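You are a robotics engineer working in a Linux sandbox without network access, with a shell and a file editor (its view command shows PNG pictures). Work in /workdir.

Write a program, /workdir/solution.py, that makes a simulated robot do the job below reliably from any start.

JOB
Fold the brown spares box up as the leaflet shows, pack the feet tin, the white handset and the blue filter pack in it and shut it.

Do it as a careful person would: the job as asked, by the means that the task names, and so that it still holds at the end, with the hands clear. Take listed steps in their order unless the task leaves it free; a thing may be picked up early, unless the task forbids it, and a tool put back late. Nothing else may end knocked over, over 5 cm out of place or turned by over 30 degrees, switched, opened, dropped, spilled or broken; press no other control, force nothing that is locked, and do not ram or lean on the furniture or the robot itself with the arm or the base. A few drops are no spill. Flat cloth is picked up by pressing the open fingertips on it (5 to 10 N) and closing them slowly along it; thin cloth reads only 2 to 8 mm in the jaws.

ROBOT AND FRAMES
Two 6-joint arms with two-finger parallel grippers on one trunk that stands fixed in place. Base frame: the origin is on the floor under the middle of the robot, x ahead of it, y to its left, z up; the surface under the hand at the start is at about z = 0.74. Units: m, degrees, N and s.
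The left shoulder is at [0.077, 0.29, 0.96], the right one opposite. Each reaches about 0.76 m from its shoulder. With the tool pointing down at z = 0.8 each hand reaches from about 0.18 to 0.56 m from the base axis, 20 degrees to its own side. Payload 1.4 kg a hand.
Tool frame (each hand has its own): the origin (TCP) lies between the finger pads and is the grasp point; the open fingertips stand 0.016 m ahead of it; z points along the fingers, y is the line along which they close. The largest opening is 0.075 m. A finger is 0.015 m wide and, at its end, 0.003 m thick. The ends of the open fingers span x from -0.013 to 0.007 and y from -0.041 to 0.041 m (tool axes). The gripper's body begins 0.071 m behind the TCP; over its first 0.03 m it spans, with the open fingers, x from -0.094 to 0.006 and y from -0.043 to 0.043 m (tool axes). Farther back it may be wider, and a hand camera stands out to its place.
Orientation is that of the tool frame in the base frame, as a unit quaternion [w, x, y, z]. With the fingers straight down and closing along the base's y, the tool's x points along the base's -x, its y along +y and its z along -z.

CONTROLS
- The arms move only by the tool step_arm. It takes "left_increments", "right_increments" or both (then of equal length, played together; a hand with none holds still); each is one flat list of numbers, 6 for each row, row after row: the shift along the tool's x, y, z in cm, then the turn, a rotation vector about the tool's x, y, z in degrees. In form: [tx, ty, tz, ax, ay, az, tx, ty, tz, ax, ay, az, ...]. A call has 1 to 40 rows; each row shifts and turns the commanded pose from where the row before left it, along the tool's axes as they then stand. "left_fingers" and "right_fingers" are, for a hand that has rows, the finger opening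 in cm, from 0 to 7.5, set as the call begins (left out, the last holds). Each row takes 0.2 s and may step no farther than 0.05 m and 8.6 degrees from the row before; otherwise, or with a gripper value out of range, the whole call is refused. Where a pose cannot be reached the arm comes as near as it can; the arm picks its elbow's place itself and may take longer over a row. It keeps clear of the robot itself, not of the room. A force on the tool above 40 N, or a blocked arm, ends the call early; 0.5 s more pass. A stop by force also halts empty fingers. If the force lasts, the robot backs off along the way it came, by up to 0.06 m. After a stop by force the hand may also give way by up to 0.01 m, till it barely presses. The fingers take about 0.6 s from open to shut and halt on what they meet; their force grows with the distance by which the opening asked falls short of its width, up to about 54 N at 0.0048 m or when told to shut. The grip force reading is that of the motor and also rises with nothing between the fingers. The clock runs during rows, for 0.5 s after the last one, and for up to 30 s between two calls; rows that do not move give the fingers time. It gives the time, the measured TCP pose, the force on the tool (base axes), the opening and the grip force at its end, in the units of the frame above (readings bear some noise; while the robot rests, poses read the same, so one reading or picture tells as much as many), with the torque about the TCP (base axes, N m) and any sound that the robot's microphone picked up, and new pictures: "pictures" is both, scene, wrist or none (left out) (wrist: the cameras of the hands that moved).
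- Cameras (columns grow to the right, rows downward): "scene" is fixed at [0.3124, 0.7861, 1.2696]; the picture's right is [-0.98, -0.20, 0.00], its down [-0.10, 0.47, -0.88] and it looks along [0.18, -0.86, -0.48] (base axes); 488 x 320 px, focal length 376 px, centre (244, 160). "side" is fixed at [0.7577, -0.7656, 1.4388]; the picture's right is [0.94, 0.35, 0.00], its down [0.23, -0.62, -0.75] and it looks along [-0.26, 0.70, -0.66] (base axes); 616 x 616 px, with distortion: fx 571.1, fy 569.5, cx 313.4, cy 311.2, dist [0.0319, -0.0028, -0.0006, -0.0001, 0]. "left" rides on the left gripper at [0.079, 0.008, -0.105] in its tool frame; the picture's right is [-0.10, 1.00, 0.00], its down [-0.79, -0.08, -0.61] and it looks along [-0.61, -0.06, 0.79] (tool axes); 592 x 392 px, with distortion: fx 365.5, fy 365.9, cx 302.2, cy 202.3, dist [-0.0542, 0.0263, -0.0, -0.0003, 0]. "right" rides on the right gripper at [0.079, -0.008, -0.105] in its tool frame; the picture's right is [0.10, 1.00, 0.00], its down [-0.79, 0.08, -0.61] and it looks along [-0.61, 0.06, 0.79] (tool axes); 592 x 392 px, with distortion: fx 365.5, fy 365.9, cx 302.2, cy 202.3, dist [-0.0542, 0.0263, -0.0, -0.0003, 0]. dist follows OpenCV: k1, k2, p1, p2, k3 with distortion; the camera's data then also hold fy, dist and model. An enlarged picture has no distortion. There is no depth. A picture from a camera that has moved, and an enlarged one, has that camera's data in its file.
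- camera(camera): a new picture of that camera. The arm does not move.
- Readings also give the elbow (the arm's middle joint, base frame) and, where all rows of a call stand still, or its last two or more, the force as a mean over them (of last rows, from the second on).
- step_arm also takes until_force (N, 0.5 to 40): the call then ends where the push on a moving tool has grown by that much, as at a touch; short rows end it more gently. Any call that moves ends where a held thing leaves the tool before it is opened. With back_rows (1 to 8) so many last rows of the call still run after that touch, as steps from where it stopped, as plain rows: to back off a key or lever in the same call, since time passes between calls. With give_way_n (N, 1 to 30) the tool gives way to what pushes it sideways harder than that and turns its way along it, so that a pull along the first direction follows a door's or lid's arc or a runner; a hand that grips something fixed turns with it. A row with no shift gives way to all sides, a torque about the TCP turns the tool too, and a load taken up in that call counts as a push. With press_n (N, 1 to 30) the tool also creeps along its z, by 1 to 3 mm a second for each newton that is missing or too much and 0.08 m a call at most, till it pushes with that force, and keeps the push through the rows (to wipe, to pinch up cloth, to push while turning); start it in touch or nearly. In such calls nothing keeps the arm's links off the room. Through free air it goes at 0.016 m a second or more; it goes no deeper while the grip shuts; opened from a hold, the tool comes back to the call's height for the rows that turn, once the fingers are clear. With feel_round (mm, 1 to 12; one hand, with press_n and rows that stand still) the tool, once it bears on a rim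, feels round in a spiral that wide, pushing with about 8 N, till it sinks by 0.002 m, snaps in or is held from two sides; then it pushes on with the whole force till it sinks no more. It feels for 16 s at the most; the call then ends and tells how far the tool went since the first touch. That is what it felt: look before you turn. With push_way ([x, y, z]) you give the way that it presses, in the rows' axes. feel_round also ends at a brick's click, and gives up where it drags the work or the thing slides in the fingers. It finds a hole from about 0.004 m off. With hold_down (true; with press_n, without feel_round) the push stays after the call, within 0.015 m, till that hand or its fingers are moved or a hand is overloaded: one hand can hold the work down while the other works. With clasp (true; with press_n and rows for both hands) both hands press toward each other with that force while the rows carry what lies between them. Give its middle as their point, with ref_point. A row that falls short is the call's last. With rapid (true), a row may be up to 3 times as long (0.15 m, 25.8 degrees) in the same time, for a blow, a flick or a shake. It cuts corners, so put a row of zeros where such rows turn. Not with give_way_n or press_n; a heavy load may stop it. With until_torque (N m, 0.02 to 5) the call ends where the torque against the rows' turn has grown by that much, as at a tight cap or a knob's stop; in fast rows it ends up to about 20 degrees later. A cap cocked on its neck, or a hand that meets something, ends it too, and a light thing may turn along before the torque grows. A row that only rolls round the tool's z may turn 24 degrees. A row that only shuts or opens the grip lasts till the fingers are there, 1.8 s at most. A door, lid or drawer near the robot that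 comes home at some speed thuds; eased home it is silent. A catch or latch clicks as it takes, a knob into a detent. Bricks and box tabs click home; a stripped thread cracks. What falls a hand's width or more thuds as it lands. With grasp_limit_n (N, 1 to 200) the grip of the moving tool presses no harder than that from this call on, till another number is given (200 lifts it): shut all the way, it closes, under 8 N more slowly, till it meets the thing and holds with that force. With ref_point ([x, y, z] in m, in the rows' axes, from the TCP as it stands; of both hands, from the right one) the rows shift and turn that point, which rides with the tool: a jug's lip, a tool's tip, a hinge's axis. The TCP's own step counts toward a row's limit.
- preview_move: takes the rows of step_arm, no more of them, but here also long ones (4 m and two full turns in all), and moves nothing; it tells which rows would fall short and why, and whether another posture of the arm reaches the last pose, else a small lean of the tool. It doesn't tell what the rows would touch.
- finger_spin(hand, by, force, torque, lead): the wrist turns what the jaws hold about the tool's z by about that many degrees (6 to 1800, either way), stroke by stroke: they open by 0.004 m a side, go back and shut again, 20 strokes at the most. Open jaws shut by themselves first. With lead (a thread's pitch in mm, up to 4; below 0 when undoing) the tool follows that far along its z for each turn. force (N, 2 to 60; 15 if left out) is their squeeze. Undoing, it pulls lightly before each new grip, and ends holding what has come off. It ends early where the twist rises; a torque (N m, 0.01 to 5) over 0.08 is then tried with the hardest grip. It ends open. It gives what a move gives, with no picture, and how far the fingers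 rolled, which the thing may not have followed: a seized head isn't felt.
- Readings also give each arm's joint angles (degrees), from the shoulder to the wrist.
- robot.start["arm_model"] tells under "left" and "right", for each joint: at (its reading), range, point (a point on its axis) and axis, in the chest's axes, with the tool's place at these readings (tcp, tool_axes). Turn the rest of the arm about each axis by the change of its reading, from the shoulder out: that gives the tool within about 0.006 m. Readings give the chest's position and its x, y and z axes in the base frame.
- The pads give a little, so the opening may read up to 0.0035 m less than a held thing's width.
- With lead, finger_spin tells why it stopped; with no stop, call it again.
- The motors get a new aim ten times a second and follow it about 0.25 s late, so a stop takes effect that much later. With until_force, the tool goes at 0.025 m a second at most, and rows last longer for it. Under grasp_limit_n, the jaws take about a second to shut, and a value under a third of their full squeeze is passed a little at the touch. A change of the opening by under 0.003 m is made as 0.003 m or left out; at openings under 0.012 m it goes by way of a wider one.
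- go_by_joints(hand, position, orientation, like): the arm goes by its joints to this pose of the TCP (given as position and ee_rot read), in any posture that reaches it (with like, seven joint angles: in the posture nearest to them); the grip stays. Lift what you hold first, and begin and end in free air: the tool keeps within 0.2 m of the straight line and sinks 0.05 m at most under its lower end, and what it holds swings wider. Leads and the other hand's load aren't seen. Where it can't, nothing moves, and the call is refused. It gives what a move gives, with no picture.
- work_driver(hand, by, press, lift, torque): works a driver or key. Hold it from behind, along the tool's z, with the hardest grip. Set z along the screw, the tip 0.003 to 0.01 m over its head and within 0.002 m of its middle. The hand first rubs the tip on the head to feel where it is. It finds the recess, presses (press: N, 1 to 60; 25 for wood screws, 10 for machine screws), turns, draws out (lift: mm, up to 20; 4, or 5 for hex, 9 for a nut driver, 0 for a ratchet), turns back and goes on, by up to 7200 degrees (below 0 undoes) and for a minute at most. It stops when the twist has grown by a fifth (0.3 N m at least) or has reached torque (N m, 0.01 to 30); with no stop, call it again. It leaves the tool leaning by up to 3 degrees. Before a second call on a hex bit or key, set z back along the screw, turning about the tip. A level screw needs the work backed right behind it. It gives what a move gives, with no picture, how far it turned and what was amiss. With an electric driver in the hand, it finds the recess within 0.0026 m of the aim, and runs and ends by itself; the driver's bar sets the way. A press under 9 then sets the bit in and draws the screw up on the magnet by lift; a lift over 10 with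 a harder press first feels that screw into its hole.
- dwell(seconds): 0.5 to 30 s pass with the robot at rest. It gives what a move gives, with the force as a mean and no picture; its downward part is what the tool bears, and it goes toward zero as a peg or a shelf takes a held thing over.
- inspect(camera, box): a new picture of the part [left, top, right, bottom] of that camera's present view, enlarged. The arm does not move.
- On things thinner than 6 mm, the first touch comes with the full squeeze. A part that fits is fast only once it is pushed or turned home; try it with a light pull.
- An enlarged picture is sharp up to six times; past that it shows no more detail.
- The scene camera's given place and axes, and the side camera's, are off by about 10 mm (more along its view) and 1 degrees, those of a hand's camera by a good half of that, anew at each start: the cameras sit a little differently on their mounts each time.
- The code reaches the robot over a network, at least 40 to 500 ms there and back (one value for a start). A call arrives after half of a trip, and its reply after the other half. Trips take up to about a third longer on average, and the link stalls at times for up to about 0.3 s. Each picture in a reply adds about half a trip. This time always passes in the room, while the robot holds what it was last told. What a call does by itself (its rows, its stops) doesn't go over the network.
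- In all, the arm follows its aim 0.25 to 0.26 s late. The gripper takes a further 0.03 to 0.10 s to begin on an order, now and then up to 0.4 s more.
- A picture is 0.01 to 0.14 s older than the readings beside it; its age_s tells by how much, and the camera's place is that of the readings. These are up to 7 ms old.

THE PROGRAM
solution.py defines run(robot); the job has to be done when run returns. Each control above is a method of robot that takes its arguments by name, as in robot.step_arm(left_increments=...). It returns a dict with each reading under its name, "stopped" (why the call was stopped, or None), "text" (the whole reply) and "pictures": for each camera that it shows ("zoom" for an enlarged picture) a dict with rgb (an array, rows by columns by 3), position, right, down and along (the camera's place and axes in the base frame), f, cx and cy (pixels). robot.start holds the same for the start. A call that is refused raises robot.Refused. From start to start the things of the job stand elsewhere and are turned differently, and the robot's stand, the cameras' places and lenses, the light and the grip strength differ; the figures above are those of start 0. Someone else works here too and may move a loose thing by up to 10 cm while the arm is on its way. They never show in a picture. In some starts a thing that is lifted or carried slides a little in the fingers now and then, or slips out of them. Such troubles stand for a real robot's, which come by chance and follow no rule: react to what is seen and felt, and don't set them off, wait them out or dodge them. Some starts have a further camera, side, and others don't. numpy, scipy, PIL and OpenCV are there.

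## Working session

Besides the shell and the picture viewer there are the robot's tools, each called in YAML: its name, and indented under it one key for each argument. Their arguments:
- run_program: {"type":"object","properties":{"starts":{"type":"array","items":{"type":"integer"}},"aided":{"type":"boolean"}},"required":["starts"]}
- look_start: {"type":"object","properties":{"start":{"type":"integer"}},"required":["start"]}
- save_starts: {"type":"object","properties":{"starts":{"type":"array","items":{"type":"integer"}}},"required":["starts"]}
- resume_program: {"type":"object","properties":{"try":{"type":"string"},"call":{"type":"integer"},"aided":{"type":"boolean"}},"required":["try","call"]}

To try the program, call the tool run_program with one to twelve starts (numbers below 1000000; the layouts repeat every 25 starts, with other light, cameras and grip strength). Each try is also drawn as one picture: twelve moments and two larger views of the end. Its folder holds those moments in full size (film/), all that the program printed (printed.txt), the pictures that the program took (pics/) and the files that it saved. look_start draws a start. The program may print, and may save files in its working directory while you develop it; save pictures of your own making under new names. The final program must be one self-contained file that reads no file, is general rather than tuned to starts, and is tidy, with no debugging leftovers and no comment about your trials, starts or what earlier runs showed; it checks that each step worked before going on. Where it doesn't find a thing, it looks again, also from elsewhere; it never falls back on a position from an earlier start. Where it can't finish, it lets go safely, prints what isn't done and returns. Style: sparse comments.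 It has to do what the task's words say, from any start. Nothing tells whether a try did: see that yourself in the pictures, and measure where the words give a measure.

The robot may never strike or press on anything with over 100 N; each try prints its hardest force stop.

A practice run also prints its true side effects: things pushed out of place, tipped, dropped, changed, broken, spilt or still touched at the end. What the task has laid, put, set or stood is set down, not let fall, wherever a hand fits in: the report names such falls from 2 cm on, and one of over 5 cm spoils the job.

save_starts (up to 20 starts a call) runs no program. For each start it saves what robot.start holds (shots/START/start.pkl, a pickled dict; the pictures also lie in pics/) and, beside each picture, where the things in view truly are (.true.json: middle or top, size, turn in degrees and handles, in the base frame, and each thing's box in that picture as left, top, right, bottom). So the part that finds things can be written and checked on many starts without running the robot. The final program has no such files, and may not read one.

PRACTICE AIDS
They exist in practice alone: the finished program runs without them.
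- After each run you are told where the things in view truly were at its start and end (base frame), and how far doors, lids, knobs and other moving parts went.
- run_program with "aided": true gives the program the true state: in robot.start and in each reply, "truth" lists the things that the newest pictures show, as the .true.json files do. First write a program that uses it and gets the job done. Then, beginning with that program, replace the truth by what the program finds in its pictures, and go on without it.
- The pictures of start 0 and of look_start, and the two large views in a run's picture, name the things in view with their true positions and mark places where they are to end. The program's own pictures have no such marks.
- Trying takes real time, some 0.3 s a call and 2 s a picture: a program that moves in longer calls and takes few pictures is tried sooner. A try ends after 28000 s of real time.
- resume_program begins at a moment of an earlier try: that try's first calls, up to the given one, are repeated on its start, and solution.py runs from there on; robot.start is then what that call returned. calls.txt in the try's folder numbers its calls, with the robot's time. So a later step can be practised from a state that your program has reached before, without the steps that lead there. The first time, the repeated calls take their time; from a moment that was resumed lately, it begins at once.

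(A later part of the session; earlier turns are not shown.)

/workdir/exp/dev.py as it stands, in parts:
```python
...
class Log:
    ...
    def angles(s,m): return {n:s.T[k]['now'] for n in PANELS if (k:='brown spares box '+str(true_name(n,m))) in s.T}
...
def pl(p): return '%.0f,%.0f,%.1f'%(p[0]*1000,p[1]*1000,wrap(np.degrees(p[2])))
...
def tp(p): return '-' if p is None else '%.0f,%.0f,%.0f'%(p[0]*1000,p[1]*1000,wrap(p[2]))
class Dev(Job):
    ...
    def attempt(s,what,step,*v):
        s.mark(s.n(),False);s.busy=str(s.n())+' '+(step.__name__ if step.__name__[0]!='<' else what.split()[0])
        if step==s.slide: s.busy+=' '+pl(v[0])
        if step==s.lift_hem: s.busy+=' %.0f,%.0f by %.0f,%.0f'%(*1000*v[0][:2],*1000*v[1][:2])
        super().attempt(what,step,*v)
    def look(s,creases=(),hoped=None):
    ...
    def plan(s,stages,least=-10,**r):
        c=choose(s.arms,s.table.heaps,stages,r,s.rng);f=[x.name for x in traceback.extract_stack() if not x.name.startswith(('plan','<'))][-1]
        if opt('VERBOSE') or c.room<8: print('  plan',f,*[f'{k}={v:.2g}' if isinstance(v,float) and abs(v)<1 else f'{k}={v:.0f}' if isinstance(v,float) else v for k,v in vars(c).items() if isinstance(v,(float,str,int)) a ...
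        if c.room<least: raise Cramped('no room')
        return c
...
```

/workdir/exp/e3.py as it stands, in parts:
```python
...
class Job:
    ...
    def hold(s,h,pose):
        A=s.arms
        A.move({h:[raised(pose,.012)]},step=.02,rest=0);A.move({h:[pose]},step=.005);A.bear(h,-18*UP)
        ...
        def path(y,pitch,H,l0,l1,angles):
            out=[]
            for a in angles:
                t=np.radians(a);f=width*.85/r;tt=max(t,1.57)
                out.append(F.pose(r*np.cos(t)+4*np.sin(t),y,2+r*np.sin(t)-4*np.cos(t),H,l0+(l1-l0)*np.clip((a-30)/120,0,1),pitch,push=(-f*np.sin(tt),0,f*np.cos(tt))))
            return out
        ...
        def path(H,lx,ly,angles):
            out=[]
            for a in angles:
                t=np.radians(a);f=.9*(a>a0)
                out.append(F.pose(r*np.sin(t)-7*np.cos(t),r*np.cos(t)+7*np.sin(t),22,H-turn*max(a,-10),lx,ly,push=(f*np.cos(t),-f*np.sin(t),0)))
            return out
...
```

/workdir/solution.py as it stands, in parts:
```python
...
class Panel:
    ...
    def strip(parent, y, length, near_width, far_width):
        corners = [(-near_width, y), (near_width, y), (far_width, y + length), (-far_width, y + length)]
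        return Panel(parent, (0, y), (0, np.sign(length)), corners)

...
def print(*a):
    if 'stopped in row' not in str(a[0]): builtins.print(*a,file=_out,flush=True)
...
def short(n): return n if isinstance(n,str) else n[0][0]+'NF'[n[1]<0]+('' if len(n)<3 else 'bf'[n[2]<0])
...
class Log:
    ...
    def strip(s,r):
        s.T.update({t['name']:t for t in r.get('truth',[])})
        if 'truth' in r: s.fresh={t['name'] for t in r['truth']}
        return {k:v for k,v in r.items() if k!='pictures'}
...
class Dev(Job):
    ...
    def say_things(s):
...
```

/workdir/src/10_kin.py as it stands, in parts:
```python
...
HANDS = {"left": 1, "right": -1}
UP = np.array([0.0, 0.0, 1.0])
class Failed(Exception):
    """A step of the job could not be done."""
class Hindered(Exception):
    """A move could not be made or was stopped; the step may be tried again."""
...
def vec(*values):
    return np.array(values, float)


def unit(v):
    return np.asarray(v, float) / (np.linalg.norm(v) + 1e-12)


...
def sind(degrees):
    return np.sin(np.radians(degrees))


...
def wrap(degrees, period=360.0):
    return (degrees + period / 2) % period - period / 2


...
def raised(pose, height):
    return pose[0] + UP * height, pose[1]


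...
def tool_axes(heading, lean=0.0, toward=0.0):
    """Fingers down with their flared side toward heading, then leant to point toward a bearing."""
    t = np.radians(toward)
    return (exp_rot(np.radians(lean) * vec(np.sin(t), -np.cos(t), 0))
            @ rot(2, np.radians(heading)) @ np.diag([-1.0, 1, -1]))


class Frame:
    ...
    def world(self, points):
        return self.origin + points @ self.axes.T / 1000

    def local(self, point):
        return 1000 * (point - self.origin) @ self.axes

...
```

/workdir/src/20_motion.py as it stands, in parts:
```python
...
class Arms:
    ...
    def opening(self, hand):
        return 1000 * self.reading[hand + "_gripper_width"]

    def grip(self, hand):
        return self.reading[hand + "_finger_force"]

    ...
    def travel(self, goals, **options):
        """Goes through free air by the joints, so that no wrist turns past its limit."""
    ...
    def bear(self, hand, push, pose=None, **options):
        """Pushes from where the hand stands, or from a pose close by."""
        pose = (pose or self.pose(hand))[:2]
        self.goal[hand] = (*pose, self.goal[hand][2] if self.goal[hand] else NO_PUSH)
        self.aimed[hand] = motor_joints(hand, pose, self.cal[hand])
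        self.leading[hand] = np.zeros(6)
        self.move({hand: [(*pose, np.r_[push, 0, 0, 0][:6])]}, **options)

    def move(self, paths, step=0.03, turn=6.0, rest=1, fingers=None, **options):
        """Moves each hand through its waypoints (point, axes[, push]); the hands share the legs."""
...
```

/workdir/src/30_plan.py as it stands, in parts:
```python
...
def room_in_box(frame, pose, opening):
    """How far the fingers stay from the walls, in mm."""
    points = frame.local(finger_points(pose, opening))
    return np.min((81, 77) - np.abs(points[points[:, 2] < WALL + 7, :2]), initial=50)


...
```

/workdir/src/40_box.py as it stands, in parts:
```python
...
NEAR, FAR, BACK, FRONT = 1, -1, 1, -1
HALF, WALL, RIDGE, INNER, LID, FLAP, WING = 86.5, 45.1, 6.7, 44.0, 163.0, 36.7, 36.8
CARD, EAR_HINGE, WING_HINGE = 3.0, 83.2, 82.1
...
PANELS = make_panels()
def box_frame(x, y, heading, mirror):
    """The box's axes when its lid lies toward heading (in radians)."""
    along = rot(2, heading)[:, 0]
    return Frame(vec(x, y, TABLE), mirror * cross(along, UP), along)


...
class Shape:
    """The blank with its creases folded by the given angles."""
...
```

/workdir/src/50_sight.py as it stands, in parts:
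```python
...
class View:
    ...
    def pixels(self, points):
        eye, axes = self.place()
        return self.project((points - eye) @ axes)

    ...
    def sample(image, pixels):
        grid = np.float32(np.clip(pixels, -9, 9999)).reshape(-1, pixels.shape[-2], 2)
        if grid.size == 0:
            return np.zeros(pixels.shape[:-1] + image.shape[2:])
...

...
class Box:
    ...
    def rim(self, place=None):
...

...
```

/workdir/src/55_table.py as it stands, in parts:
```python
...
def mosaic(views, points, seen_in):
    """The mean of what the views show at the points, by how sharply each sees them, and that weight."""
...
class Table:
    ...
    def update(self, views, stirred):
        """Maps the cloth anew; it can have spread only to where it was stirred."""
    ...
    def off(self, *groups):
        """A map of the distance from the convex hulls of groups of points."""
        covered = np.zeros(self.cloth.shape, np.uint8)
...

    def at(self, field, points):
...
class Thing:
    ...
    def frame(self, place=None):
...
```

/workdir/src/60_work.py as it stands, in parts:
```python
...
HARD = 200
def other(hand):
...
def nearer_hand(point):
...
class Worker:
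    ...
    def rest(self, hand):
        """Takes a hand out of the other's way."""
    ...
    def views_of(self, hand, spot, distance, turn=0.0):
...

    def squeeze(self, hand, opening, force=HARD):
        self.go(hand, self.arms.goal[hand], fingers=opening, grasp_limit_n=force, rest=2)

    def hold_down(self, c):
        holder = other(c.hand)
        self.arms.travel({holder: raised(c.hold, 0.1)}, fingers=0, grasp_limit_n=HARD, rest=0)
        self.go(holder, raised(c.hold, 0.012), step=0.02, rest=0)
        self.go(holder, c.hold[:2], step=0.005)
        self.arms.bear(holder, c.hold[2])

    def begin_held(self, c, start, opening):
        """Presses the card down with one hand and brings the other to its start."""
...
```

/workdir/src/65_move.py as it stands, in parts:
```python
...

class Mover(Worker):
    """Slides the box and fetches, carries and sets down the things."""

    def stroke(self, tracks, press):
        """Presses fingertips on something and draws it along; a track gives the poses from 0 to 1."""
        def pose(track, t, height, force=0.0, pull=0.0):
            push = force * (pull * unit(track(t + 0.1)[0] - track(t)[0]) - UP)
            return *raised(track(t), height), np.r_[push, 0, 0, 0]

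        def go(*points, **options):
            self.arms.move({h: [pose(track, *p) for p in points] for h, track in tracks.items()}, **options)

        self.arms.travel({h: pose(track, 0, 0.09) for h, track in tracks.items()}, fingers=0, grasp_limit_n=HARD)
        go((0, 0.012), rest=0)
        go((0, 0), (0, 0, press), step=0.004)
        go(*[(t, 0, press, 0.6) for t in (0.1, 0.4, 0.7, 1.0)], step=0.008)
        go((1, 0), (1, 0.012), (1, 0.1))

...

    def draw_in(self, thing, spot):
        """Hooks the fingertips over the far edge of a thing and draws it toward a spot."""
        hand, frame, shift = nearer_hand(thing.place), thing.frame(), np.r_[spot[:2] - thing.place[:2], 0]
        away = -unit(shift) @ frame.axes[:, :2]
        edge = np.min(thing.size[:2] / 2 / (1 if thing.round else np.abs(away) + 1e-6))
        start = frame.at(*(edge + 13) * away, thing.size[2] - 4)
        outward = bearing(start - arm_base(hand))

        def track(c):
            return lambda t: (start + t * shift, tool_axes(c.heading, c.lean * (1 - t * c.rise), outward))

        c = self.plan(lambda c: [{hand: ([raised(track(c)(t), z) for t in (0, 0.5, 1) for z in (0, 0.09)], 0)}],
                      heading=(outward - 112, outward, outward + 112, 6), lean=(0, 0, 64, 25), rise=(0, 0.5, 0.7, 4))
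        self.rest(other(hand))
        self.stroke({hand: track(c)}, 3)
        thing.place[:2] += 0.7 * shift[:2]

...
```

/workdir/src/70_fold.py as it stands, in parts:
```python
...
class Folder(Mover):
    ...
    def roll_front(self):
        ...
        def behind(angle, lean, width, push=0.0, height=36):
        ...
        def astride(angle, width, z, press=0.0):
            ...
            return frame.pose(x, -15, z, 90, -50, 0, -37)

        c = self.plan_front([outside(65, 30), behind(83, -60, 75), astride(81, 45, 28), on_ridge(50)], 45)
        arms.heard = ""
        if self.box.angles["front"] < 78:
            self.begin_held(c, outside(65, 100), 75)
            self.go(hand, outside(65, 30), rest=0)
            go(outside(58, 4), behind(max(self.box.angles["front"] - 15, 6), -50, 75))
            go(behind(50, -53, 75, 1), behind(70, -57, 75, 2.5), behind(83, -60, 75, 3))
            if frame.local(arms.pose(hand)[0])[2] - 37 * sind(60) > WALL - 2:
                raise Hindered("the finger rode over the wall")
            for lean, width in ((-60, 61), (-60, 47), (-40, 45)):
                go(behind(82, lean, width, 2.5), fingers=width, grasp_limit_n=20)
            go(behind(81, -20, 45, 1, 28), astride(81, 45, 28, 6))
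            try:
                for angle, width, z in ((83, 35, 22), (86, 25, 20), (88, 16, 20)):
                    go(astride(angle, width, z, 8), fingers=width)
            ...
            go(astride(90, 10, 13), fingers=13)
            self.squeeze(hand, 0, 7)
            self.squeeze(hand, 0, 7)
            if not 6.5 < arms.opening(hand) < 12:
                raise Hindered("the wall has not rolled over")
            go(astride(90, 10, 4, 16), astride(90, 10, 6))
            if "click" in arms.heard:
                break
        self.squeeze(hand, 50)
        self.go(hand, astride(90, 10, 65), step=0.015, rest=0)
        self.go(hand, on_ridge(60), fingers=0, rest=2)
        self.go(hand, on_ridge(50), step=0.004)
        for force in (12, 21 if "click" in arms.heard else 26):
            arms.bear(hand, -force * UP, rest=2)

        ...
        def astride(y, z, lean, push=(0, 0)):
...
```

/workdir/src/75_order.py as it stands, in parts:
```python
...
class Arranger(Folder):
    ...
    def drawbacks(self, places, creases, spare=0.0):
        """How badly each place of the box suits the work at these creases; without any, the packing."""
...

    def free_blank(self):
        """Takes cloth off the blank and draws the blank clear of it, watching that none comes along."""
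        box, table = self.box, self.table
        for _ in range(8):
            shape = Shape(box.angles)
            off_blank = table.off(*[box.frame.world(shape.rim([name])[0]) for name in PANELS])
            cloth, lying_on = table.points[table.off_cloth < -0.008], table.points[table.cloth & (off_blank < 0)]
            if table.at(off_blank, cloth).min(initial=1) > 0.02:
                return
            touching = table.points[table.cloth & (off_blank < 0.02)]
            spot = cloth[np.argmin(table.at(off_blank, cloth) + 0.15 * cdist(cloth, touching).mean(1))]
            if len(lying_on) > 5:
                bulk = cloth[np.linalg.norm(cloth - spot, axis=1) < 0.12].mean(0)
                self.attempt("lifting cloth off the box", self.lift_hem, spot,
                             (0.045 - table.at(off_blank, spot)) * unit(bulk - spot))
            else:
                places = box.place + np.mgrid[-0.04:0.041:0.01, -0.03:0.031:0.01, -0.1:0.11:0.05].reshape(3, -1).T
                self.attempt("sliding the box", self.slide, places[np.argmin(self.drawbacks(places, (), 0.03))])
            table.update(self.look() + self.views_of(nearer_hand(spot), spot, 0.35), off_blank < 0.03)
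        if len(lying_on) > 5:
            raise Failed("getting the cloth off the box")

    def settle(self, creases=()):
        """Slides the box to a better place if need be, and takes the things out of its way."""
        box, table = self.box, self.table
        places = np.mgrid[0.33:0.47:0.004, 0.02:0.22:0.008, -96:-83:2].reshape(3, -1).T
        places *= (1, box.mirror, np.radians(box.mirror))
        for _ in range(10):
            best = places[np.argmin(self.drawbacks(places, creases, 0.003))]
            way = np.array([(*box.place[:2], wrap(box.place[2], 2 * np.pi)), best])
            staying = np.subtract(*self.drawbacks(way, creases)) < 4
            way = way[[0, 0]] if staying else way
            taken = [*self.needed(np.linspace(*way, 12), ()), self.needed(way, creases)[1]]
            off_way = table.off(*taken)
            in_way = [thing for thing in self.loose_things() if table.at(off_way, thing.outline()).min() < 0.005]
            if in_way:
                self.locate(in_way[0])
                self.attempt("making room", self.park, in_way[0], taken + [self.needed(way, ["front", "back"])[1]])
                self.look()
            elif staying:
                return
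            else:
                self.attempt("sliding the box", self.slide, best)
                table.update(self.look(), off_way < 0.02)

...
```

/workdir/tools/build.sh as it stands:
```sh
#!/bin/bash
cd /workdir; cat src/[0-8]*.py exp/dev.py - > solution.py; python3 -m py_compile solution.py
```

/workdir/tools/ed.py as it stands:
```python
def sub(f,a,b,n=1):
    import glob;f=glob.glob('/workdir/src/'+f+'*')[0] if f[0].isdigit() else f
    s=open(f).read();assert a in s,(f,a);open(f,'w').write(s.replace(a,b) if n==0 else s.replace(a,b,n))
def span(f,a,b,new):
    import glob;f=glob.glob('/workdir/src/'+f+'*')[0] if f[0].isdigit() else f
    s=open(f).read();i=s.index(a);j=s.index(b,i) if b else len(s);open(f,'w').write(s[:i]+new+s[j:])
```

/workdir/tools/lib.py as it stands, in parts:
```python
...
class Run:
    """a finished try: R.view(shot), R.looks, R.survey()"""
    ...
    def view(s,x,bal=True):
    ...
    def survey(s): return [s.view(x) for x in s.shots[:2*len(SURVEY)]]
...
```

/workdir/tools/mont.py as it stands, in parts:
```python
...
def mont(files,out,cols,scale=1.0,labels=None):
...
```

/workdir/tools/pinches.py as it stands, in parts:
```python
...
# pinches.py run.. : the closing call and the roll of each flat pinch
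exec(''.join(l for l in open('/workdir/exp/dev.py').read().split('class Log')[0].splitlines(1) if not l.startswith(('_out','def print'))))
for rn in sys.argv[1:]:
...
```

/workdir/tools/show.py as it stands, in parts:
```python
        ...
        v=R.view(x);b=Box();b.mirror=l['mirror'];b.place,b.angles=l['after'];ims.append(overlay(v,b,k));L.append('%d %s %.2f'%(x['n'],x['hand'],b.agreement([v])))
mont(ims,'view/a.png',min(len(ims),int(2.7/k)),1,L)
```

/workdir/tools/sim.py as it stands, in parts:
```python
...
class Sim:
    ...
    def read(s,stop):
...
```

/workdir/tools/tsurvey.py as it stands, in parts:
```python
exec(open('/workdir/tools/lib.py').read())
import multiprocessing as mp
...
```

View /workdir/runs/058_start2/film.png

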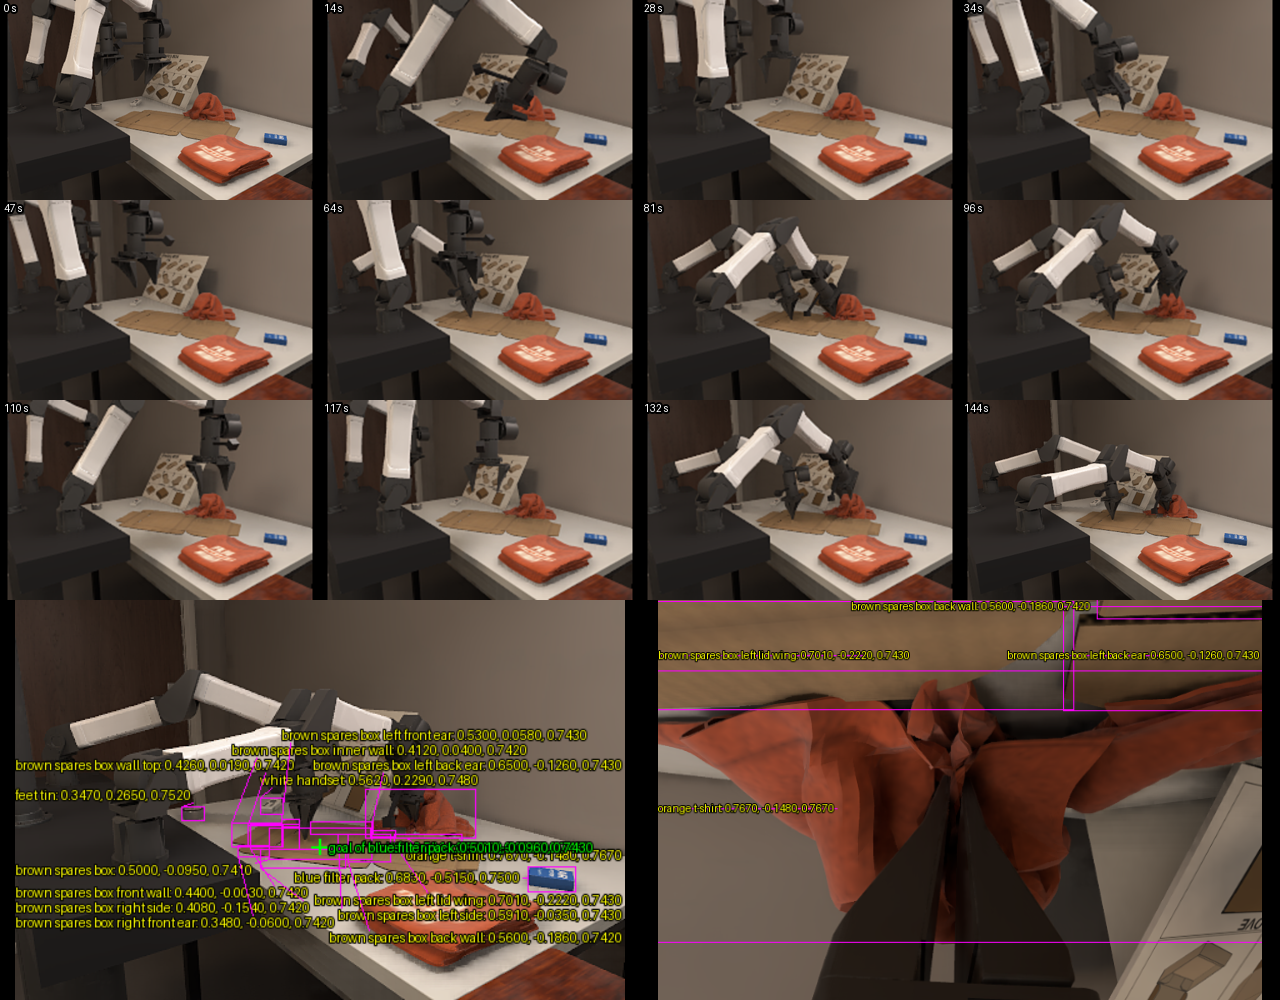

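```bash
cd /workdir; export OMP_NUM_THREADS=1; cat > tools/hem.py <<'E'
exec(open('/workdir/tools/lib.py').read())
# hem.py RUN:y0 ... : far edge of the blank from above, at survey and after each look
ims=[];L=[]
for a in sys.argv[2:]:
    n,y0=a.split(':');R=Run(n);G=[(R.survey(),R.tf[1],R.looks[0]['mirror'])]
    for l in R.looks:
        i=R.shots.index(l['shots'][-1]) if 0 else [j for j,x in enumerate(R.shots) if x['n']==l['shots'][-1]['n']][-1]
        G.append(([R.view(x) for x in R.shots[i+1:i+2] or l['shots']],l['after'][0],l['mirror']))
    for V,place,m in G:
        x,y=np.mgrid[-215:-65:.7,int(y0)-120:int(y0)+120:.7];B=box_frame(*place,m);P=B.world(np.stack([x,y,0*x+3],-1))
        if len(V)>1: V=sorted(V,key=lambda v:-mosaic([v],P[100::9,::9],lambda *a:1)[1].clip(0,.5).mean())[:1]
        im=mosaic(V,P,lambda v,p,_:v.sample(np.float32(v.rgb),v.pixels(p)).transpose(2,0,1))[0].transpose(1,2,0).clip(0,170).__mul__(1.5).astype(np.uint8).copy()
        for p in Shape(dict.fromkeys(PANELS,0.)).rim()[0]: cv2.circle(im,(int((p[1]-y[0,0])/.7),int((p[0]+215)/.7)),0,(0,255,0))
        ims.append(im);L.append(n)
mont(ims,'view/a.png',int(sys.argv[1]),1,L)
E
python3 tools/hem.py 4 058.19:170 058.20:-110 058.2:150 058.0:160
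```

```text
(no output)
```

View /workdir/view/a.png

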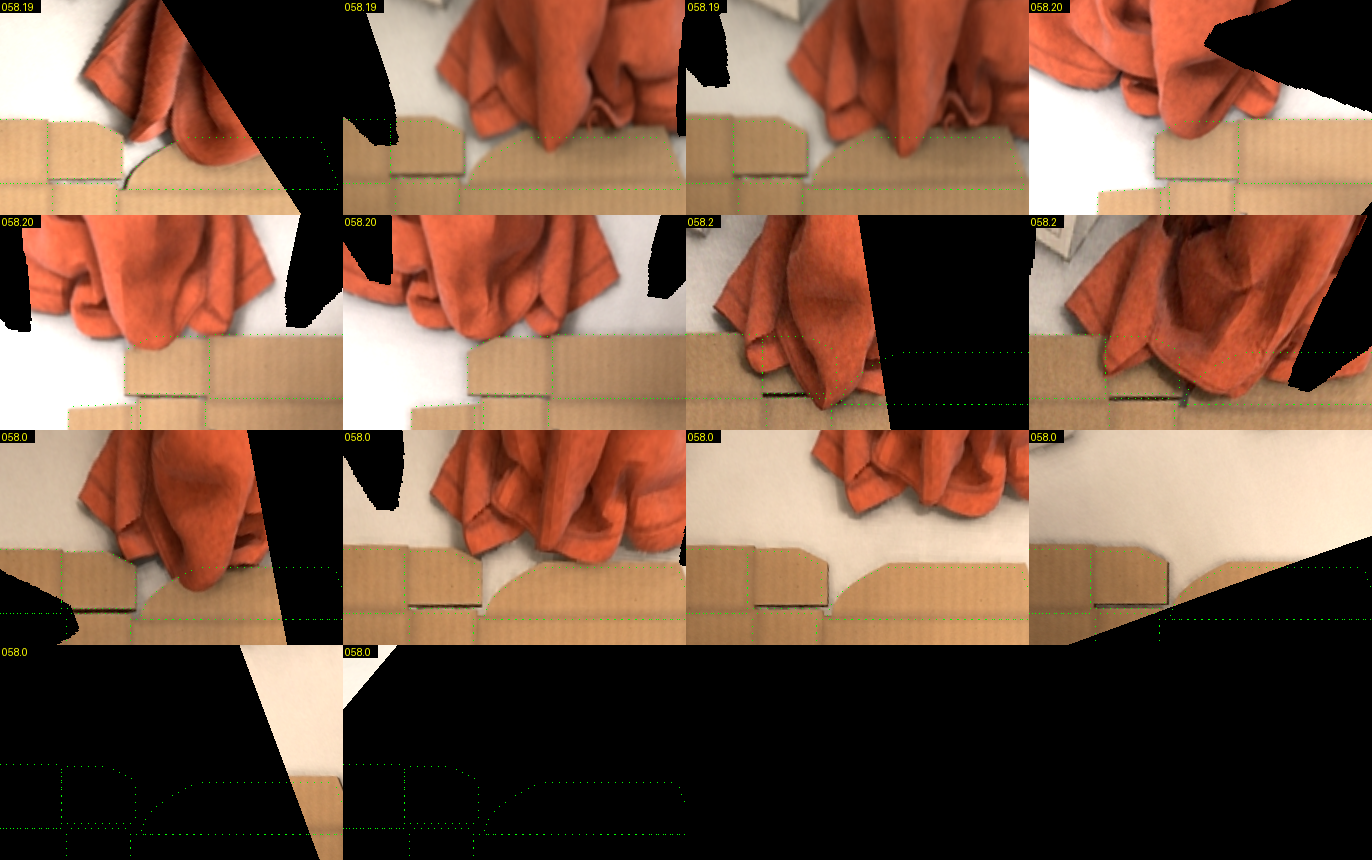

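```bash
cd /workdir; export OMP_NUM_THREADS=1; python3 - <<'E'
exec(open('tools/ed.py').read())
span('65','    def stroke','    def draw_in','''    def stroke(self, tracks, press, opening=0, pull=0.6, step=0.008):
        """Presses fingertips on something and draws it along; a track gives the poses from 0 to 1."""
        def pose(track, t, height, force=0.0, share=0.0):
            push = force * (share * unit(track(t + 0.1)[0] - track(t)[0]) - UP)
            return *raised(track(t), height), np.r_[push, 0, 0, 0]

        def go(*points, **options):
            self.arms.move({h: [pose(track, *p) for p in points] for h, track in tracks.items()}, **options)

        self.arms.travel({h: pose(track, 0, 0.09) for h, track in tracks.items()}, fingers=opening, grasp_limit_n=HARD)
        go((0, 0.012), rest=0)
        go((0, 0), (0, 0, press), step=0.004)
        go(*[(t, 0, press, pull) for t in (0.1, 0.4, 0.7, 1.0)], step=step)
        go((1, 0), (1, 0.012), (1, 0.1))

    def track_to(self, place, c):
        """The poses of a fingertip that goes along with the box from where that lies to a place."""
        start, change = self.box.place, place - self.box.place
        change[2] = wrap(change[2], 2 * np.pi)

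        def pose(t):
            heading = c.heading + t * np.degrees(change[2])
            return box_frame(*(start + change * t), self.box.mirror).at(c.x, c.y, CARD), tool_axes(heading, c.lean, heading)
        return pose

    def slide(self, place):
        """Slides the box to a place with both hands."""
        box = self.box

        def stages(c):
            track = self.track_to(place, c)
            yield {c.hand: ([raised(track(0), 0.08), raised(track(1), 0.08), track(1)], 0)}
            if c.y < HALF and max(box.angles["side", k] for k in (NEAR, FAR)) > 30:
                yield room_in_box(box.frame, track(0), 0) + 15

        plans = [self.plan(stages, hand={self.front_hand: 0}, y=(-50, -30, 10, 2), **SLIDING),
                 self.plan(stages, hand={self.back_hand: 0}, y=(180, 230, 265, 2), **SLIDING)]
        tracks = {c.hand: self.track_to(place, c) for c in plans}
        box.place = place - 0.15 * wrap(place - box.place, 2 * np.pi)
        self.stroke(tracks, 8)

    def draw_out(self, place, pin, firmly):
        """Draws the blank out from under cloth that the other hand holds down on the table."""
        def stages(c):
            track = self.track_to(place, c)
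            c.hold = pin, tool_axes(c.pin_heading, c.pin_lean, c.pin_heading), vec(0, 0, -4, 0, 0, 0)
            yield {c.hand: ([raised(track(0), 0.08), raised(track(1), 0.08), track(1)], 60),
                   other(c.hand): ([c.hold, raised(c.hold, 0.1)], 40 * firmly)}

        c = self.plan(stages, hand=dict.fromkeys(HANDS, 0), y=(-35, 60, 250, 4), **SLIDING,
                      pin_heading=(-70, 0, 70, 1), pin_lean=(0, 0, 60, 10))
        track = self.track_to(place, c)
        self.rest(c.hand)
        self.hold_down(c, 40 * firmly)
        self.box.place = place - 0.5 * wrap(place - self.box.place, 2 * np.pi)
        if firmly:
            self.go(other(c.hand), self.arms.goal[other(c.hand)], fingers=0, rest=5)
            self.arms.bear(other(c.hand), -14 * UP)
            self.stroke({c.hand: track}, 21, 60, 0.9, 0.002)
        else:
            self.stroke({c.hand: track}, 8, 60)

''')
sub('65','class Mover(Worker):','SLIDING = dict(x=(-20, 25, 50, 2), heading=(-80, 0, 80, 4), lean=(0, 0, 45, 15))\n\n\nclass Mover(Worker):')
sub('60','def hold_down(self, c):','def hold_down(self, c, opening=0):')
sub('60','{holder: raised(c.hold, 0.1)}, fingers=0,','{holder: raised(c.hold, 0.1)}, fingers=opening,')
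span('75','    def free_blank','    def settle','''    def free_blank(self):
        """Draws the blank clear of any cloth in short strokes, watching that none comes along."""
        box, table, caught = self.box, self.table, False
        for tries in range(8):
            shape = Shape(box.angles)
            off_blank = table.off(*[box.frame.world(shape.rim([name])[0]) for name in PANELS])
            near, lying_on = (table.points[table.cloth & (off_blank < gap)] for gap in (0.012, 0.004))
            if len(near) < 5:
                return
            places = box.place + np.mgrid[-0.05:0.051:0.01, -0.03:0.031:0.01, -0.1:0.11:0.05].reshape(3, -1).T
            start, best = box.place, places[np.argmin(self.drawbacks(places, (), 0.03))]
            beside = table.points[(table.off_cloth < -0.007) & (off_blank > (0.024 if caught else 0.016))]
            if len(lying_on) < 5 or not len(beside):
                self.attempt("sliding the box", self.slide, best)
            elif tries < 6:
                pin = beside[np.argmin((cdist(beside, lying_on) ** 2).mean(1))] + 0.004 * UP
                self.attempt("drawing the box out", self.draw_out, best, pin, caught)
            else:
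                raise Failed("the box is caught in cloth")
            table.update(self.look() + self.views_of(nearer_hand(near.mean(0)), near.mean(0), 0.35), off_blank < 0.03)
            caught = caught or tries > 0 or np.hypot(*(box.place - start)[:2]) < 0.45 * np.hypot(*(best - start)[:2])

''')
sub('exp/dev.py',"""        if step==s.lift_hem: s.busy+=' %.0f,%.0f by %.0f,%.0f'%(*1000*v[0][:2],*1000*v[1][:2])""","""        if step==s.draw_out: s.busy+=' '+pl(v[0])+' PIN '+tp(v[1])+' FIRM'*int(v[2])""")
E
sed -n 30,60p runs/057_start17/out.txt | cut -c1-130; for s in 0 6 9 10; do grep -i "lock\|creasing" runs/057_start$s/out.txt | cut -c1-130; done
```

```text
578 park > at=382,111,-89.1  hand=474,359,-21 
599 lifting > at=383,117,-89.1 inner=8 !inner=3  
630 lifting > at=383,124,-89.2 inner=13 !inner=7  
663 lifting > at=383,128,-89.1 inner=17 !inner=10  
692 lifting > at=383,132,-89.3 inner=21 !inner=12  
721 setting > sN=84   
744 setting > sF=85   
769 slide 394,100,-92.0 > at=389,105,-90.6   
783 crease_ridge > at=392,104,-90.7 front=22 ridge=43 !ridge=53  
locking the front wall: the wall has not rolled over
829 roll_front > at=392,105,-90.6 front=42 ridge=21 inner=72 !ridge=31 !inner=61  
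locking the front wall: the wall has not rolled over
878 roll_front > at=392,105,-90.5 front=43 ridge=22 inner=76 !ridge=36 !inner=61 !eFf=85  
locking the front wall: the wall has not rolled over
927 roll_front > front=44 ridge=24 inner=77 !ridge=38 !inner=62  
976 slide 372,95,-93.4 PIN 526,-110,1 > at=374,98,-90.0   
1000 roll_front > at=375,103,-90.8 front=40 ridge=27 inner=72 !ridge=36 !inner=61 !eFb=83  
locking the front wall: the wall has not rolled over
1078 roll_front > at=376,103,-90.8 front=54 ridge=11 inner=92 !ridge=37 !inner=66  
FAILED locking the front wall
end 21:05 21:46 1127 cpu 96 at=376,103,-90.7 front=52 ridge=37 inner=66 sN=86 eNf=89 eNb=91 sF=84 eFf=88 eFb=82
   STOP [('pinch', 1444)] +392  the arm was blocked (arm near the robot's body); th
```

```bash
cd /workdir; export OMP_NUM_THREADS=1; grep -c "def draw_out" src/65_move.py; for s in 0 6 9 10; do grep -i "roll_front\|crease_ridge" runs/057_start$s/out.txt | cut -c1-110; done; echo; python3 tools/calls.py 057.17 838 872 | cut -c1-70; n=$(grep roll_front runs/057_start6/out.txt | head -1 | cut -d' ' -f1); echo; python3 tools/calls.py 057.6 $((n+12)) $((n+70)) | grep " l " | cut -c1-70 | head -30;  for s in 0 9 10; do n=$(grep roll_front runs/057_start$s/out.txt | head -1 | cut -d' ' -f1); echo; python3 tools/calls.py 057.$s $((n+15)) $((n+25)) | cut -c1-70; done
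```

```text
1
620 crease_ridge > at=394,72,-87.6 front=21 ridge=45 !inner=18  
666 roll_front > at=392,75,-87.1 front=94 ridge=59 inner=0 !at-2,2,0.4 !front=89 !ridge=91 !inner=88  
689 crease_ridge > at=414,122,-87.4 front=21 ridge=46  tin=402,354,28 
735 roll_front > at=412,124,-86.8 front=82 ridge=100 inner=88 !front=89 !ridge=87 !inner=92 !sF=89 !eFf=90  
737 crease_ridge > at=410,133,-87.6 front=21 ridge=43 !ridge=48  
783 roll_front > at=407,134,-87.3 front=82 ridge=94 inner=95 !front=89 !ridge=87  agree 0.82/4
872 crease_ridge > at=391,-108,90.5 front=21 ridge=42   
918 roll_front > at=392,-109,90.4 front=90 ridge=100 inner=88 !ridge=89  

839 l 18.3,-129.6,123.5 ln2,50 w75.0(75) g0 F1,0,2 
841 l 16.9,-128.0,55.8 ln1,50 w75.0 g0 F-1,-1,1 
843 l 13.7,-100.3,31.3 ln1,50 w75.0 g0 F-2,-4,0 
845 l 15.8,-78.8,61.8 ln1,58 w75.0 g0 F3,-3,-0 
847 l 15.3,-82.5,55.2 ln2,58 w61.6(61) g1 F2,-2,1 
849 l 15.0,-90.7,47.5 ln1,57 w53.4(47) g12 F1,-5,1 
851 l 13.9,-84.2,41.1 ln0,38 w48.6(45) g16 F-3,-5,-1 
853 l 14.6,-72.2,29.3 ln0,1 w49.0 g20 F1,-3,9 
855 l 13.9,-74.1,28.5 ln0,1 w49.0(35) g20 F-2,1,19 
857 l 13.7,-74.6,28.3 ln0,1 w49.0(25) g20 F-1,3,19 
859 l 13.0,-75.2,29.1 ln-0,1 w49.0(16) g21 F-1,3,14 
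861 l 13.4,-80.4,27.3 ln-0,0 w41.6(0) g57 F2,2,14 
863 l 12.9,-80.7,28.1 ln-0,0 w41.6(13) g56 F-2,2,8 
865 l 13.2,-81.1,28.1 ln-0,1 w43.5(0) g10 F-1,2,6 
867 l 13.2,-81.2,28.1 ln-0,1 w43.5(0) g10 F-1,2,8 
868 l 13.6,-79.3,28.5 ln-0,1 w43.5 g10 F-0,-0,3 
869 l 13.8,-79.1,28.3 ln-0,1 w73.5(74) g0 F-0,-1,-0 
870 l 5.3,-79.4,98.7 ln-2,1 w73.5 g0 F-1,1,-2 
871 l 5.1,-150.6,104.0 ln-2,1 w73.5 g0 F-3,-1,-0 
872 r -18.4,23.5,2.7 ln-15,-27 w0.0 g42 F-1,-0,1 

747 l 16.8,-127.3,61.4 ln1,50 w74.8 g0 F-0,-0,2 
749 l 16.6,-97.9,31.3 ln1,50 w74.8 g0 F-3,-1,0 
751 l 16.6,-77.6,63.5 ln1,58 w75.0 g1 F4,-2,-2 
753 l 16.3,-82.3,59.1 ln1,58 w61.0(61) g1 F3,-1,0 
755 l 15.8,-84.7,54.5 ln1,58 w46.8(47) g1 F3,-1,1 
757 l 15.3,-72.8,52.5 ln0,41 w44.0(45) g1 F-2,-3,-1 
759 l 18.2,-68.9,22.4 ln0,1 w43.9 g1 F2,-0,3 
761 l 17.1,-74.6,13.1 ln0,-0 w35.6(35) g1 F-0,2,4 
763 l 17.6,-79.8,9.6 ln0,-1 w24.8(25) g1 F-0,2,4 
765 l 16.6,-80.4,10.6 ln0,-1 w22.8(16) g15 F-2,2,2 
767 l 16.4,-86.0,10.6 ln0,-0 w8.5(0) g44 F-2,0,4 
769 l 17.1,-86.4,13.0 ln0,-0 w12.5(13) g0 F-3,1,-1 
771 l 17.2,-86.3,13.0 ln0,-0 w8.8(0) g28 F-4,1,0 
773 l 17.3,-86.4,13.0 ln0,-0 w8.8(0) g28 F-4,0,0 
775 l 16.9,-86.0,12.2 ln0,-0 w8.8 g28 F1,0,2 
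777 l 13.1,-84.7,14.8 ln-0,-0 w12.8(13) g0 F0,0,-2 
779 l 13.1,-85.9,14.8 ln-0,-0 w9.4(0) g9 F2,-0,0 
781 l 13.0,-85.9,14.8 ln-0,-0 w9.4(0) g9 F2,-1,-0 
783 l 14.0,-86.5,3.9 ln-0,-0 w9.2 g8 F-2,1,-3 click, click
785 l 13.0,-85.7,2.9 ln-1,-0 w50.4(50) g0 F-0,0,1 
787 l 11.0,-85.6,63.4 ln-0,-0 w50.4 g0 F-0,-1,-1 
789 l 3.0,-82.3,62.3 ln-1,-0 w0.0(0) g38 F2,-1,0 
791 l 3.8,-81.7,53.0 ln-0,-0 w0.0 g38 F-0,-0,1 
793 l 9.6,-83.7,46.6 ln1,-0 w0.0 g38 F-0,0,6 
795 l 10.3,-83.8,45.1 ln1,-0 w0.0 g37 F-1,1,16 
799 l 10.2,-83.7,47.8 ln1,-1 w0.0 g38 F1,-1,1 
800 l 4.5,-82.3,100.7 ln-0,-0 w0.0 g38 F0,-0,-1 
801 l 1.8,-154.7,109.8 ln-0,-0 w0.0 g38 F-3,0,0 
803 l -12.4,-132.3,191.1 ln0,0 w75.0(75) g0 F0,-1,-0 r 65.5,179.4,184.
805 l 29.2,-222.9,194.1 ln0,-0 w75.0(75) g0 F-3,0,1 r 50.9,335.5,193.2

682 l 17.7,-76.8,62.7 ln0,58 w75.1 g2 F-0,-4,-2 
684 l 17.1,-78.2,61.8 ln1,59 w61.3(61) g1 F2,-2,0 
686 l 15.8,-80.9,58.5 ln1,60 w47.0(47) g0 F2,-1,0 
688 l 16.3,-71.7,55.7 ln1,41 w44.0(45) g0 F1,-3,-1 
690 l 17.8,-71.2,22.2 ln0,-0 w44.0 g0 F2,-0,3 

799 l 16.1,-77.7,63.1 ln1,58 w74.9 g1 F4,-2,-1 
801 l 16.3,-82.8,58.6 ln0,58 w60.8(61) g1 F2,-0,0 
803 l 15.9,-84.7,55.2 ln1,59 w49.4(47) g0 F3,-0,2 
805 l 15.8,-71.4,52.4 ln-0,41 w46.5(45) g0 F-2,-3,-1 
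807 l 18.5,-67.8,21.8 ln0,1 w46.3 g0 F3,0,3 

934 r 17.6,-77.8,63.7 ln1,58 w75.0 g1 F3,-3,-1 
936 r 17.7,-83.0,59.5 ln1,58 w60.8(61) g1 F2,-1,1 
938 r 16.7,-85.4,55.0 ln1,58 w49.4(47) g1 F2,-1,1 
940 r 15.8,-72.3,52.6 ln0,41 w46.5(45) g1 F-4,-2,-1 
942 r 18.2,-73.2,22.9 ln1,-0 w46.4 g0 F1,-0,3 
```

```bash
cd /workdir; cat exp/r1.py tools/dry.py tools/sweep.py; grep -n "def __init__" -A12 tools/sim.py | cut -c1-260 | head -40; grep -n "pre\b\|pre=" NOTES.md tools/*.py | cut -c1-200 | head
```

```text
def body(J):
    J.attempt('roll',J.roll_front);J.look(["front", "ridge", "inner"],(90,90,90));J.mark('rolled')
import sys,os,time,runpy
sys.path.insert(0,'/workdir/tools')
from sim import *
from mont import mont
os.makedirs('/tmp/dry',exist_ok=True);os.chdir('/tmp/dry')
S=eval('Sim(%s)'%(sys.argv[1] if len(sys.argv)>1 else ''));t=time.time()
runpy.run_path('/workdir/solution.py',dict(SIM=S))['run'](S)
if S.shots: mont(S.shots[-12:],'/workdir/view/m.png',min(4,len(S.shots)))
os.system("cat /tmp/dry/out.txt | /workdir/tools/tidy.sh");print('sim',round(S.d.time),'s in',round(time.time()-t))
"""sweep.py 'expr giving list of (simkwargs, globals)': dry-runs solution.py for each, prints the last lines."""
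import sys,os,runpy,itertools,multiprocessing as mp
sys.path.insert(0,'/workdir/tools')
from sim import *
def one(a):
    i,(k,g)=a;d=f'/tmp/dry{i}';os.makedirs(d,exist_ok=True);os.chdir(d);S=Sim(**k)
    runpy.run_path('/workdir/solution.py',dict(SIM=S,**g))['run'](S)
    return ' | '.join(l.strip() for l in open('out.txt') if l.startswith('>') or 'Error' in l or 'Failed' in l)
L=eval(sys.argv[1])
with mp.Pool(2) as p:
    for i,r in enumerate(p.imap(one,enumerate(L))): print(i,L[i][1].get('TAG',''),r[:200],flush=True)
26:    def __init__(s,box=(.451,-.047,-158),items=None,seed=0,mu=(.5,.5,1.2),err=0,edge=.27,pre={},latch=False,ref=.008,imp='.95 .99 .001',opt='cone="elliptic" impratio="10"'):
27-        s.rng=rng=np.random.default_rng(seed);s.P=P=panels();assets=[];s.pad={}
28-        def mesh(V): assets.append(f'<mesh name="m{len(assets)}" vertex="{f(V)}"/>');return f'type="mesh" mesh="m{len(assets)-1}"'
29-        def body(p,o):
30-            n,_,h,ax,_,polys=p;h=np.array(h)/1000
31-            x=f'<body name="{n}" pos="{f(np.r_[h-o,0])}"><joint name="{n}" axis="{f(ax)}" range="-2 3.13" armature="{2e-4*p[4]}" damping="{.012*p[4]}" frictionloss="{.07*p[4]}" solreffriction=".004 1" solimpfriction=".9999 .9999 .001"/>' if ax else f'<body 
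32-            for q in polys:
33-                q=np.array(q)/1000-h;lo,hi=q.min(0),q.max(0)
34-                g=f'type="box" pos="{f(np.r_[(lo+hi)/2,0])}" size="{f(np.r_[(hi-lo)/2,.0015])}"' if len({*np.round(q[:,0],5)})==2 and len({*np.round(q[:,1],5)})==2 else mesh([[*v,z] for v in q for z in(-.0015,.0015)])
35-                x+=f'<geom {g} density="200" friction="{mu[0]}" rgba=".75 .58 .38 1"/>'
36-            return x+''.join(body(c,h) for c in P if c[1]==n)+'</body>'
37-        X=body(P[0],np.zeros(2));act=eq=''
38-        s.items=items or {'feet tin':(.399,.304,0),'white handset':(.643,.059,117),'blue filter pack':(.663,-.431,-158)}
NOTES.md:27:Sides can only be over-folded to ~135-144 (ears hit front/back wall) -> rest 75. Ears go to 158 -> rest 83. Ear sweep jams if finger's flare faces the ear hinge (pushes side >90, ear digs 
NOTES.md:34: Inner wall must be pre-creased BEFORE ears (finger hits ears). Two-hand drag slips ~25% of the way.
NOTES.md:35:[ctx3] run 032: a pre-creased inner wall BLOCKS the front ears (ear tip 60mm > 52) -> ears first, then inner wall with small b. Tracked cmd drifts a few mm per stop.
NOTES.md:40:wall3 (local): deep grip across iw hinge (tips at wt hinge), rotate to lean+18 with fw->2 pre-creases wt alone (rest 47). But low ridge drags raised ears inward (prop). Two hands at front 
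tools/sim.py:26:    def __init__(s,box=(.451,-.047,-158),items=None,seed=0,mu=(.5,.5,1.2),err=0,edge=.27,pre={},latch=False,ref=.008,imp='.95 .99 .001',opt='cone="elliptic" impratio="10"'):
tools/sim.py:65:            for n,v in pre.items():
```

```bash
cd /workdir; export OMP_NUM_THREADS=1; sed -n 63,72p tools/sim.py | cut -c1-220; python3 - <<'E'
exec(open('tools/ed.py').read())
sub('60','''    def squeeze(''','''    def home_in(self, hand, pose, bias, **options):
        """Reaches a pose against a spring by aiming beyond it; gives the bias that this took."""
        for tries in (2, 1, 0):
            self.go(hand, (pose[0] + bias, *pose[1:]), step=0.008, rest=2, **options)
            miss = pose[0] - self.arms.pose(hand)[0]
            if not tries or np.linalg.norm(miss) < 0.003:
                return bias
            bias = np.clip(bias + 0.9 * np.clip(miss, -0.007, 0.007), -0.016, 0.016)

    def squeeze(''')
span('70','''            go(behind(50, -53''','''        self.squeeze(hand, 50)''','''            go(behind(50, -53, 75, 1), behind(70, -57, 75, 2.5))
            bias = self.home_in(hand, behind(81, -60, 75, 3), 0.0)
            if frame.local(arms.pose(hand)[0])[2] - 37 * sind(60) > WALL - 2:
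                raise Hindered("the finger rode over the wall")
            for lean, width, height in ((-60, 61, 36), (-60, 47, 36), (-40, 41, 30)):
                bias = self.home_in(hand, behind(80, lean, width, 3, height), bias, fingers=width, grasp_limit_n=20)
            go(behind(81, -20, 41, 1.5, 25), astride(81, 41, 26, 6))
            try:
                for angle, width, z in ((83, 33, 22), (86, 25, 20), (88, 16, 20)):
                    go(astride(angle, width, z, 8), fingers=width)
                    if arms.opening(hand) > 38:
                        break
                else:
                    go(astride(90, 10, 12), fingers=0, grasp_limit_n=HARD)
            except Hindered:
                arms.bear(self.back_hand, c.hold[2])
        else:
            self.begin_held(c, astride(90, 10, 110), 50)
            self.go(hand, astride(90, 10, 14), step=0.015)
            self.squeeze(hand, 0)
        if arms.opening(hand) > 30:
            raise Hindered("the wall has not rolled over")
        for _ in range(5):
            go(astride(90, 10, 13), fingers=13, grasp_limit_n=HARD)
            self.squeeze(hand, 0)
            self.squeeze(hand, 0, 7)
            if not 6.5 < arms.opening(hand) < 12:
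                raise Hindered("the inner wall is not down")
            if arms.grip(hand) < 15:
                go(astride(90, 10, 4, 16))
                go(astride(90, 10, 6))
            if "click" in arms.heard:
                break
''')
E
(echo ""; cat exp/r1.py) | tools/build.sh; python3 tools/calls.py 056 715 770 | cut -c1-70 | head -24
```

```text
            s.cmd[h]=(np.array([.33,.15*sg,.951]),np.diag([-1.,1,-1]));q=s.ik(h);d.qpos[s.qa[h]]=q-s.z;d.qpos[s.fa[h]]=.0375;s.aim[h]=q;d.ctrl[s.ci[h]:s.ci[h]+6]=q-s.z
        for i,p in enumerate(P[1:]):
            for n,v in pre.items():
                if p[0].endswith(n): s.peak[i]=np.radians(v);m.qpos_spring[s.hq[i]]=.57*(s.peak[i]-.21);d.qpos[s.hq[i]]=.6*(s.peak[i]-.21)
        s.latched=False;s.heard=None;s.hi={p[0]:i for i,p in enumerate(P[1:])};s.wi=[s.hi[n] for n in('front wall','wall top','inner wall')]
        if latch:
            for n,i in s.hi.items():
                if n.endswith(('side','front ear','front wall','top','inner wall')): d.qpos[s.hq[i]]=np.pi/2
        s.shots=[];s.calls=0;s.watch=None;s.run(.2);s.start=s.read(None)
    def ik(s,h,pose=None): p,R=pose or s.cmd[h];return solve_joints(h,p+R@TIP,R)+s.off[h]
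715 r 16.3,-76.3,64.9 ln1,58 w75.0 g0 F3,-2,-1 
717 r 16.0,-81.4,61.2 ln0,59 w60.8(61) g1 F3,-1,1 
719 r 15.2,-84.0,55.2 ln1,59 w49.6(47) g1 F3,-2,0 
721 r 15.0,-71.6,52.8 ln0,41 w46.6(45) g1 F-2,-3,-2 
723 r 16.1,-71.4,23.2 ln0,0 w46.6 g0 F2,-1,3 
725 r 14.7,-73.9,16.0 ln-0,0 w34.9(35) g1 F-0,2,4 
727 r 14.9,-78.5,13.9 ln0,-0 w24.4(25) g2 F0,2,5 
729 r 14.2,-79.4,13.5 ln-0,-0 w21.4(16) g16 F-1,3,3 
731 r 14.6,-84.0,13.7 ln0,1 w8.7(0) g30 F-1,2,5 
733 r 14.6,-84.0,13.7 ln0,1 w8.7(0) g31 F-2,1,4 
735 r 15.2,-84.5,12.8 ln1,0 w8.7 g30 F1,1,26 
737 r 14.0,-84.5,1.2 ln0,0 w12.7(13) g0 F0,-0,4 
738 l -21.8,28.7,4.5 ln-18,-23 w0.0 g44 F1,2,4 
739 l -15.4,36.5,99.7 ln-18,-24 w0.0 g43 F0,0,-1 
740 l -11.6,107.7,104.0 ln-18,-22 w0.0 g44 F-3,-1,0 
741 r 14.6,-83.5,1.7 ln1,0 w12.7 g0 F-1,1,2 
742 r 14.7,-85.2,94.3 ln-0,0 w13.3 g4 F1,-2,-1 
743 r 10.5,-157.1,100.5 ln-0,-1 w13.4 g4 F-2,-1,-1 
747 l 60.8,180.4,188.9 ln-1,-0 w75.0(75) g0 F2,2,-0 r -14.3,-134.3,190
749 l 47.4,336.1,194.5 ln-0,-0 w75.0(75) g0 F-3,-0,1 r 28.8,-224.0,192
751 l 38.4,191.7,191.4 ln-0,-1 w75.0(75) g0 F3,3,-1 r 16.4,-129.6,192.
753 l 21.2,343.1,191.5 ln-0,0 w75.0(75) g0 F-1,-0,1 r 49.6,-204.2,192.
755 l 19.6,137.2,94.2 ln0,-0 w0.0(0) g37 F3,2,-1 r 19.8,-121.9,94.5 ln
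757 l 22.8,138.7,14.1 ln1,0 w0.0 g38 F0,-1,1 r 28.2,-121.8,13.6 ln1,-0
```

```bash
cd /workdir; export OMP_NUM_THREADS=1; cat > tools/multi.py <<'E'
"""multi.py 'list of Sim kwargs': dry-runs solution.py for each and prints out.txt"""
import sys,os,runpy,multiprocessing as mp
sys.path.insert(0,'/workdir/tools')
from sim import *
def one(a):
    i,k=a;d=f'/tmp/dry{i}';os.makedirs(d,exist_ok=True);os.chdir(d);S=Sim(**k)
    runpy.run_path('/workdir/solution.py',dict(SIM=S))['run'](S)
    return ' | '.join(l.strip()[:90] for l in open('out.txt') if not l.startswith(('end','==')))
with mp.Pool(2) as p:
    for i,r in enumerate(p.imap(one,enumerate(eval(sys.argv[1])))): print(i,r[:int(sys.argv[2]) if sys.argv[2:] else 260],flush=True)
E
cat > exp/r2.py <<'E'
def body(J):
    J.survey();J.old['v']={short(n):str(round(a)) for n,a in J.box.angles.items()};J.say_things();J.attempt('roll',J.roll_front);J.look(["front", "ridge", "inner"],(90,90,90))
E
(echo ""; cat exp/r2.py) | tools/build.sh; time python3 tools/multi.py "[dict(box=(.40,.10,-180),edge=.2,mu=mu,seed=i,pre={'side':155,'ear':162,'front wall':f,'top':t,'inner wall':w}) for f,t,w in ((50,90,32),(50,85,50),(82,70,114),(82,85,80)) for i,mu in enumerate([(.8,.5,1),(.5,.5,1.2)])]"
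```

```text
0 heard click, click | 0 roll_front > at=400,99,-89.9 front=90 ridge=91 inner=90 sN=89 sF=89  tin=383,300,34
1 heard click, click | 0 roll_front > at=400,99,-90.0 front=90 ridge=91 inner=90 sN=89 sF=89  tin=380,293,38
2 heard click, click | 0 roll_front > at=400,99,-89.9 front=90 ridge=91 inner=90 sN=89 sF=89  tin=383,300,34
3 heard click, click | 0 roll_front > at=400,99,-90.0 front=90 ridge=91 inner=90 sN=89 sF=89  tin=382,292,33
4 0 roll_front > at=400,100,-90.1 ridge=36 inner=72 sN=88 eNf=91 sF=88 eFf=91  tin=372,302,5
5 0 roll_front > at=399,101,-90.0 ridge=36 inner=72 sN=88 eNf=92 sF=88 eFf=92  tin=372,302,5
6 heard click, click | 0 roll_front > at=400,100,-90.0 front=90 ridge=91 inner=90 sN=89 sF=89  tin=412,301,-27
7 heard click, click | 0 roll_front > at=400,100,-90.0 front=90 ridge=91 inner=90 sN=89 sF=89  tin=409,301,-22
real	0m29.065s
user	0m54.671s
sys	0m0.139s
```

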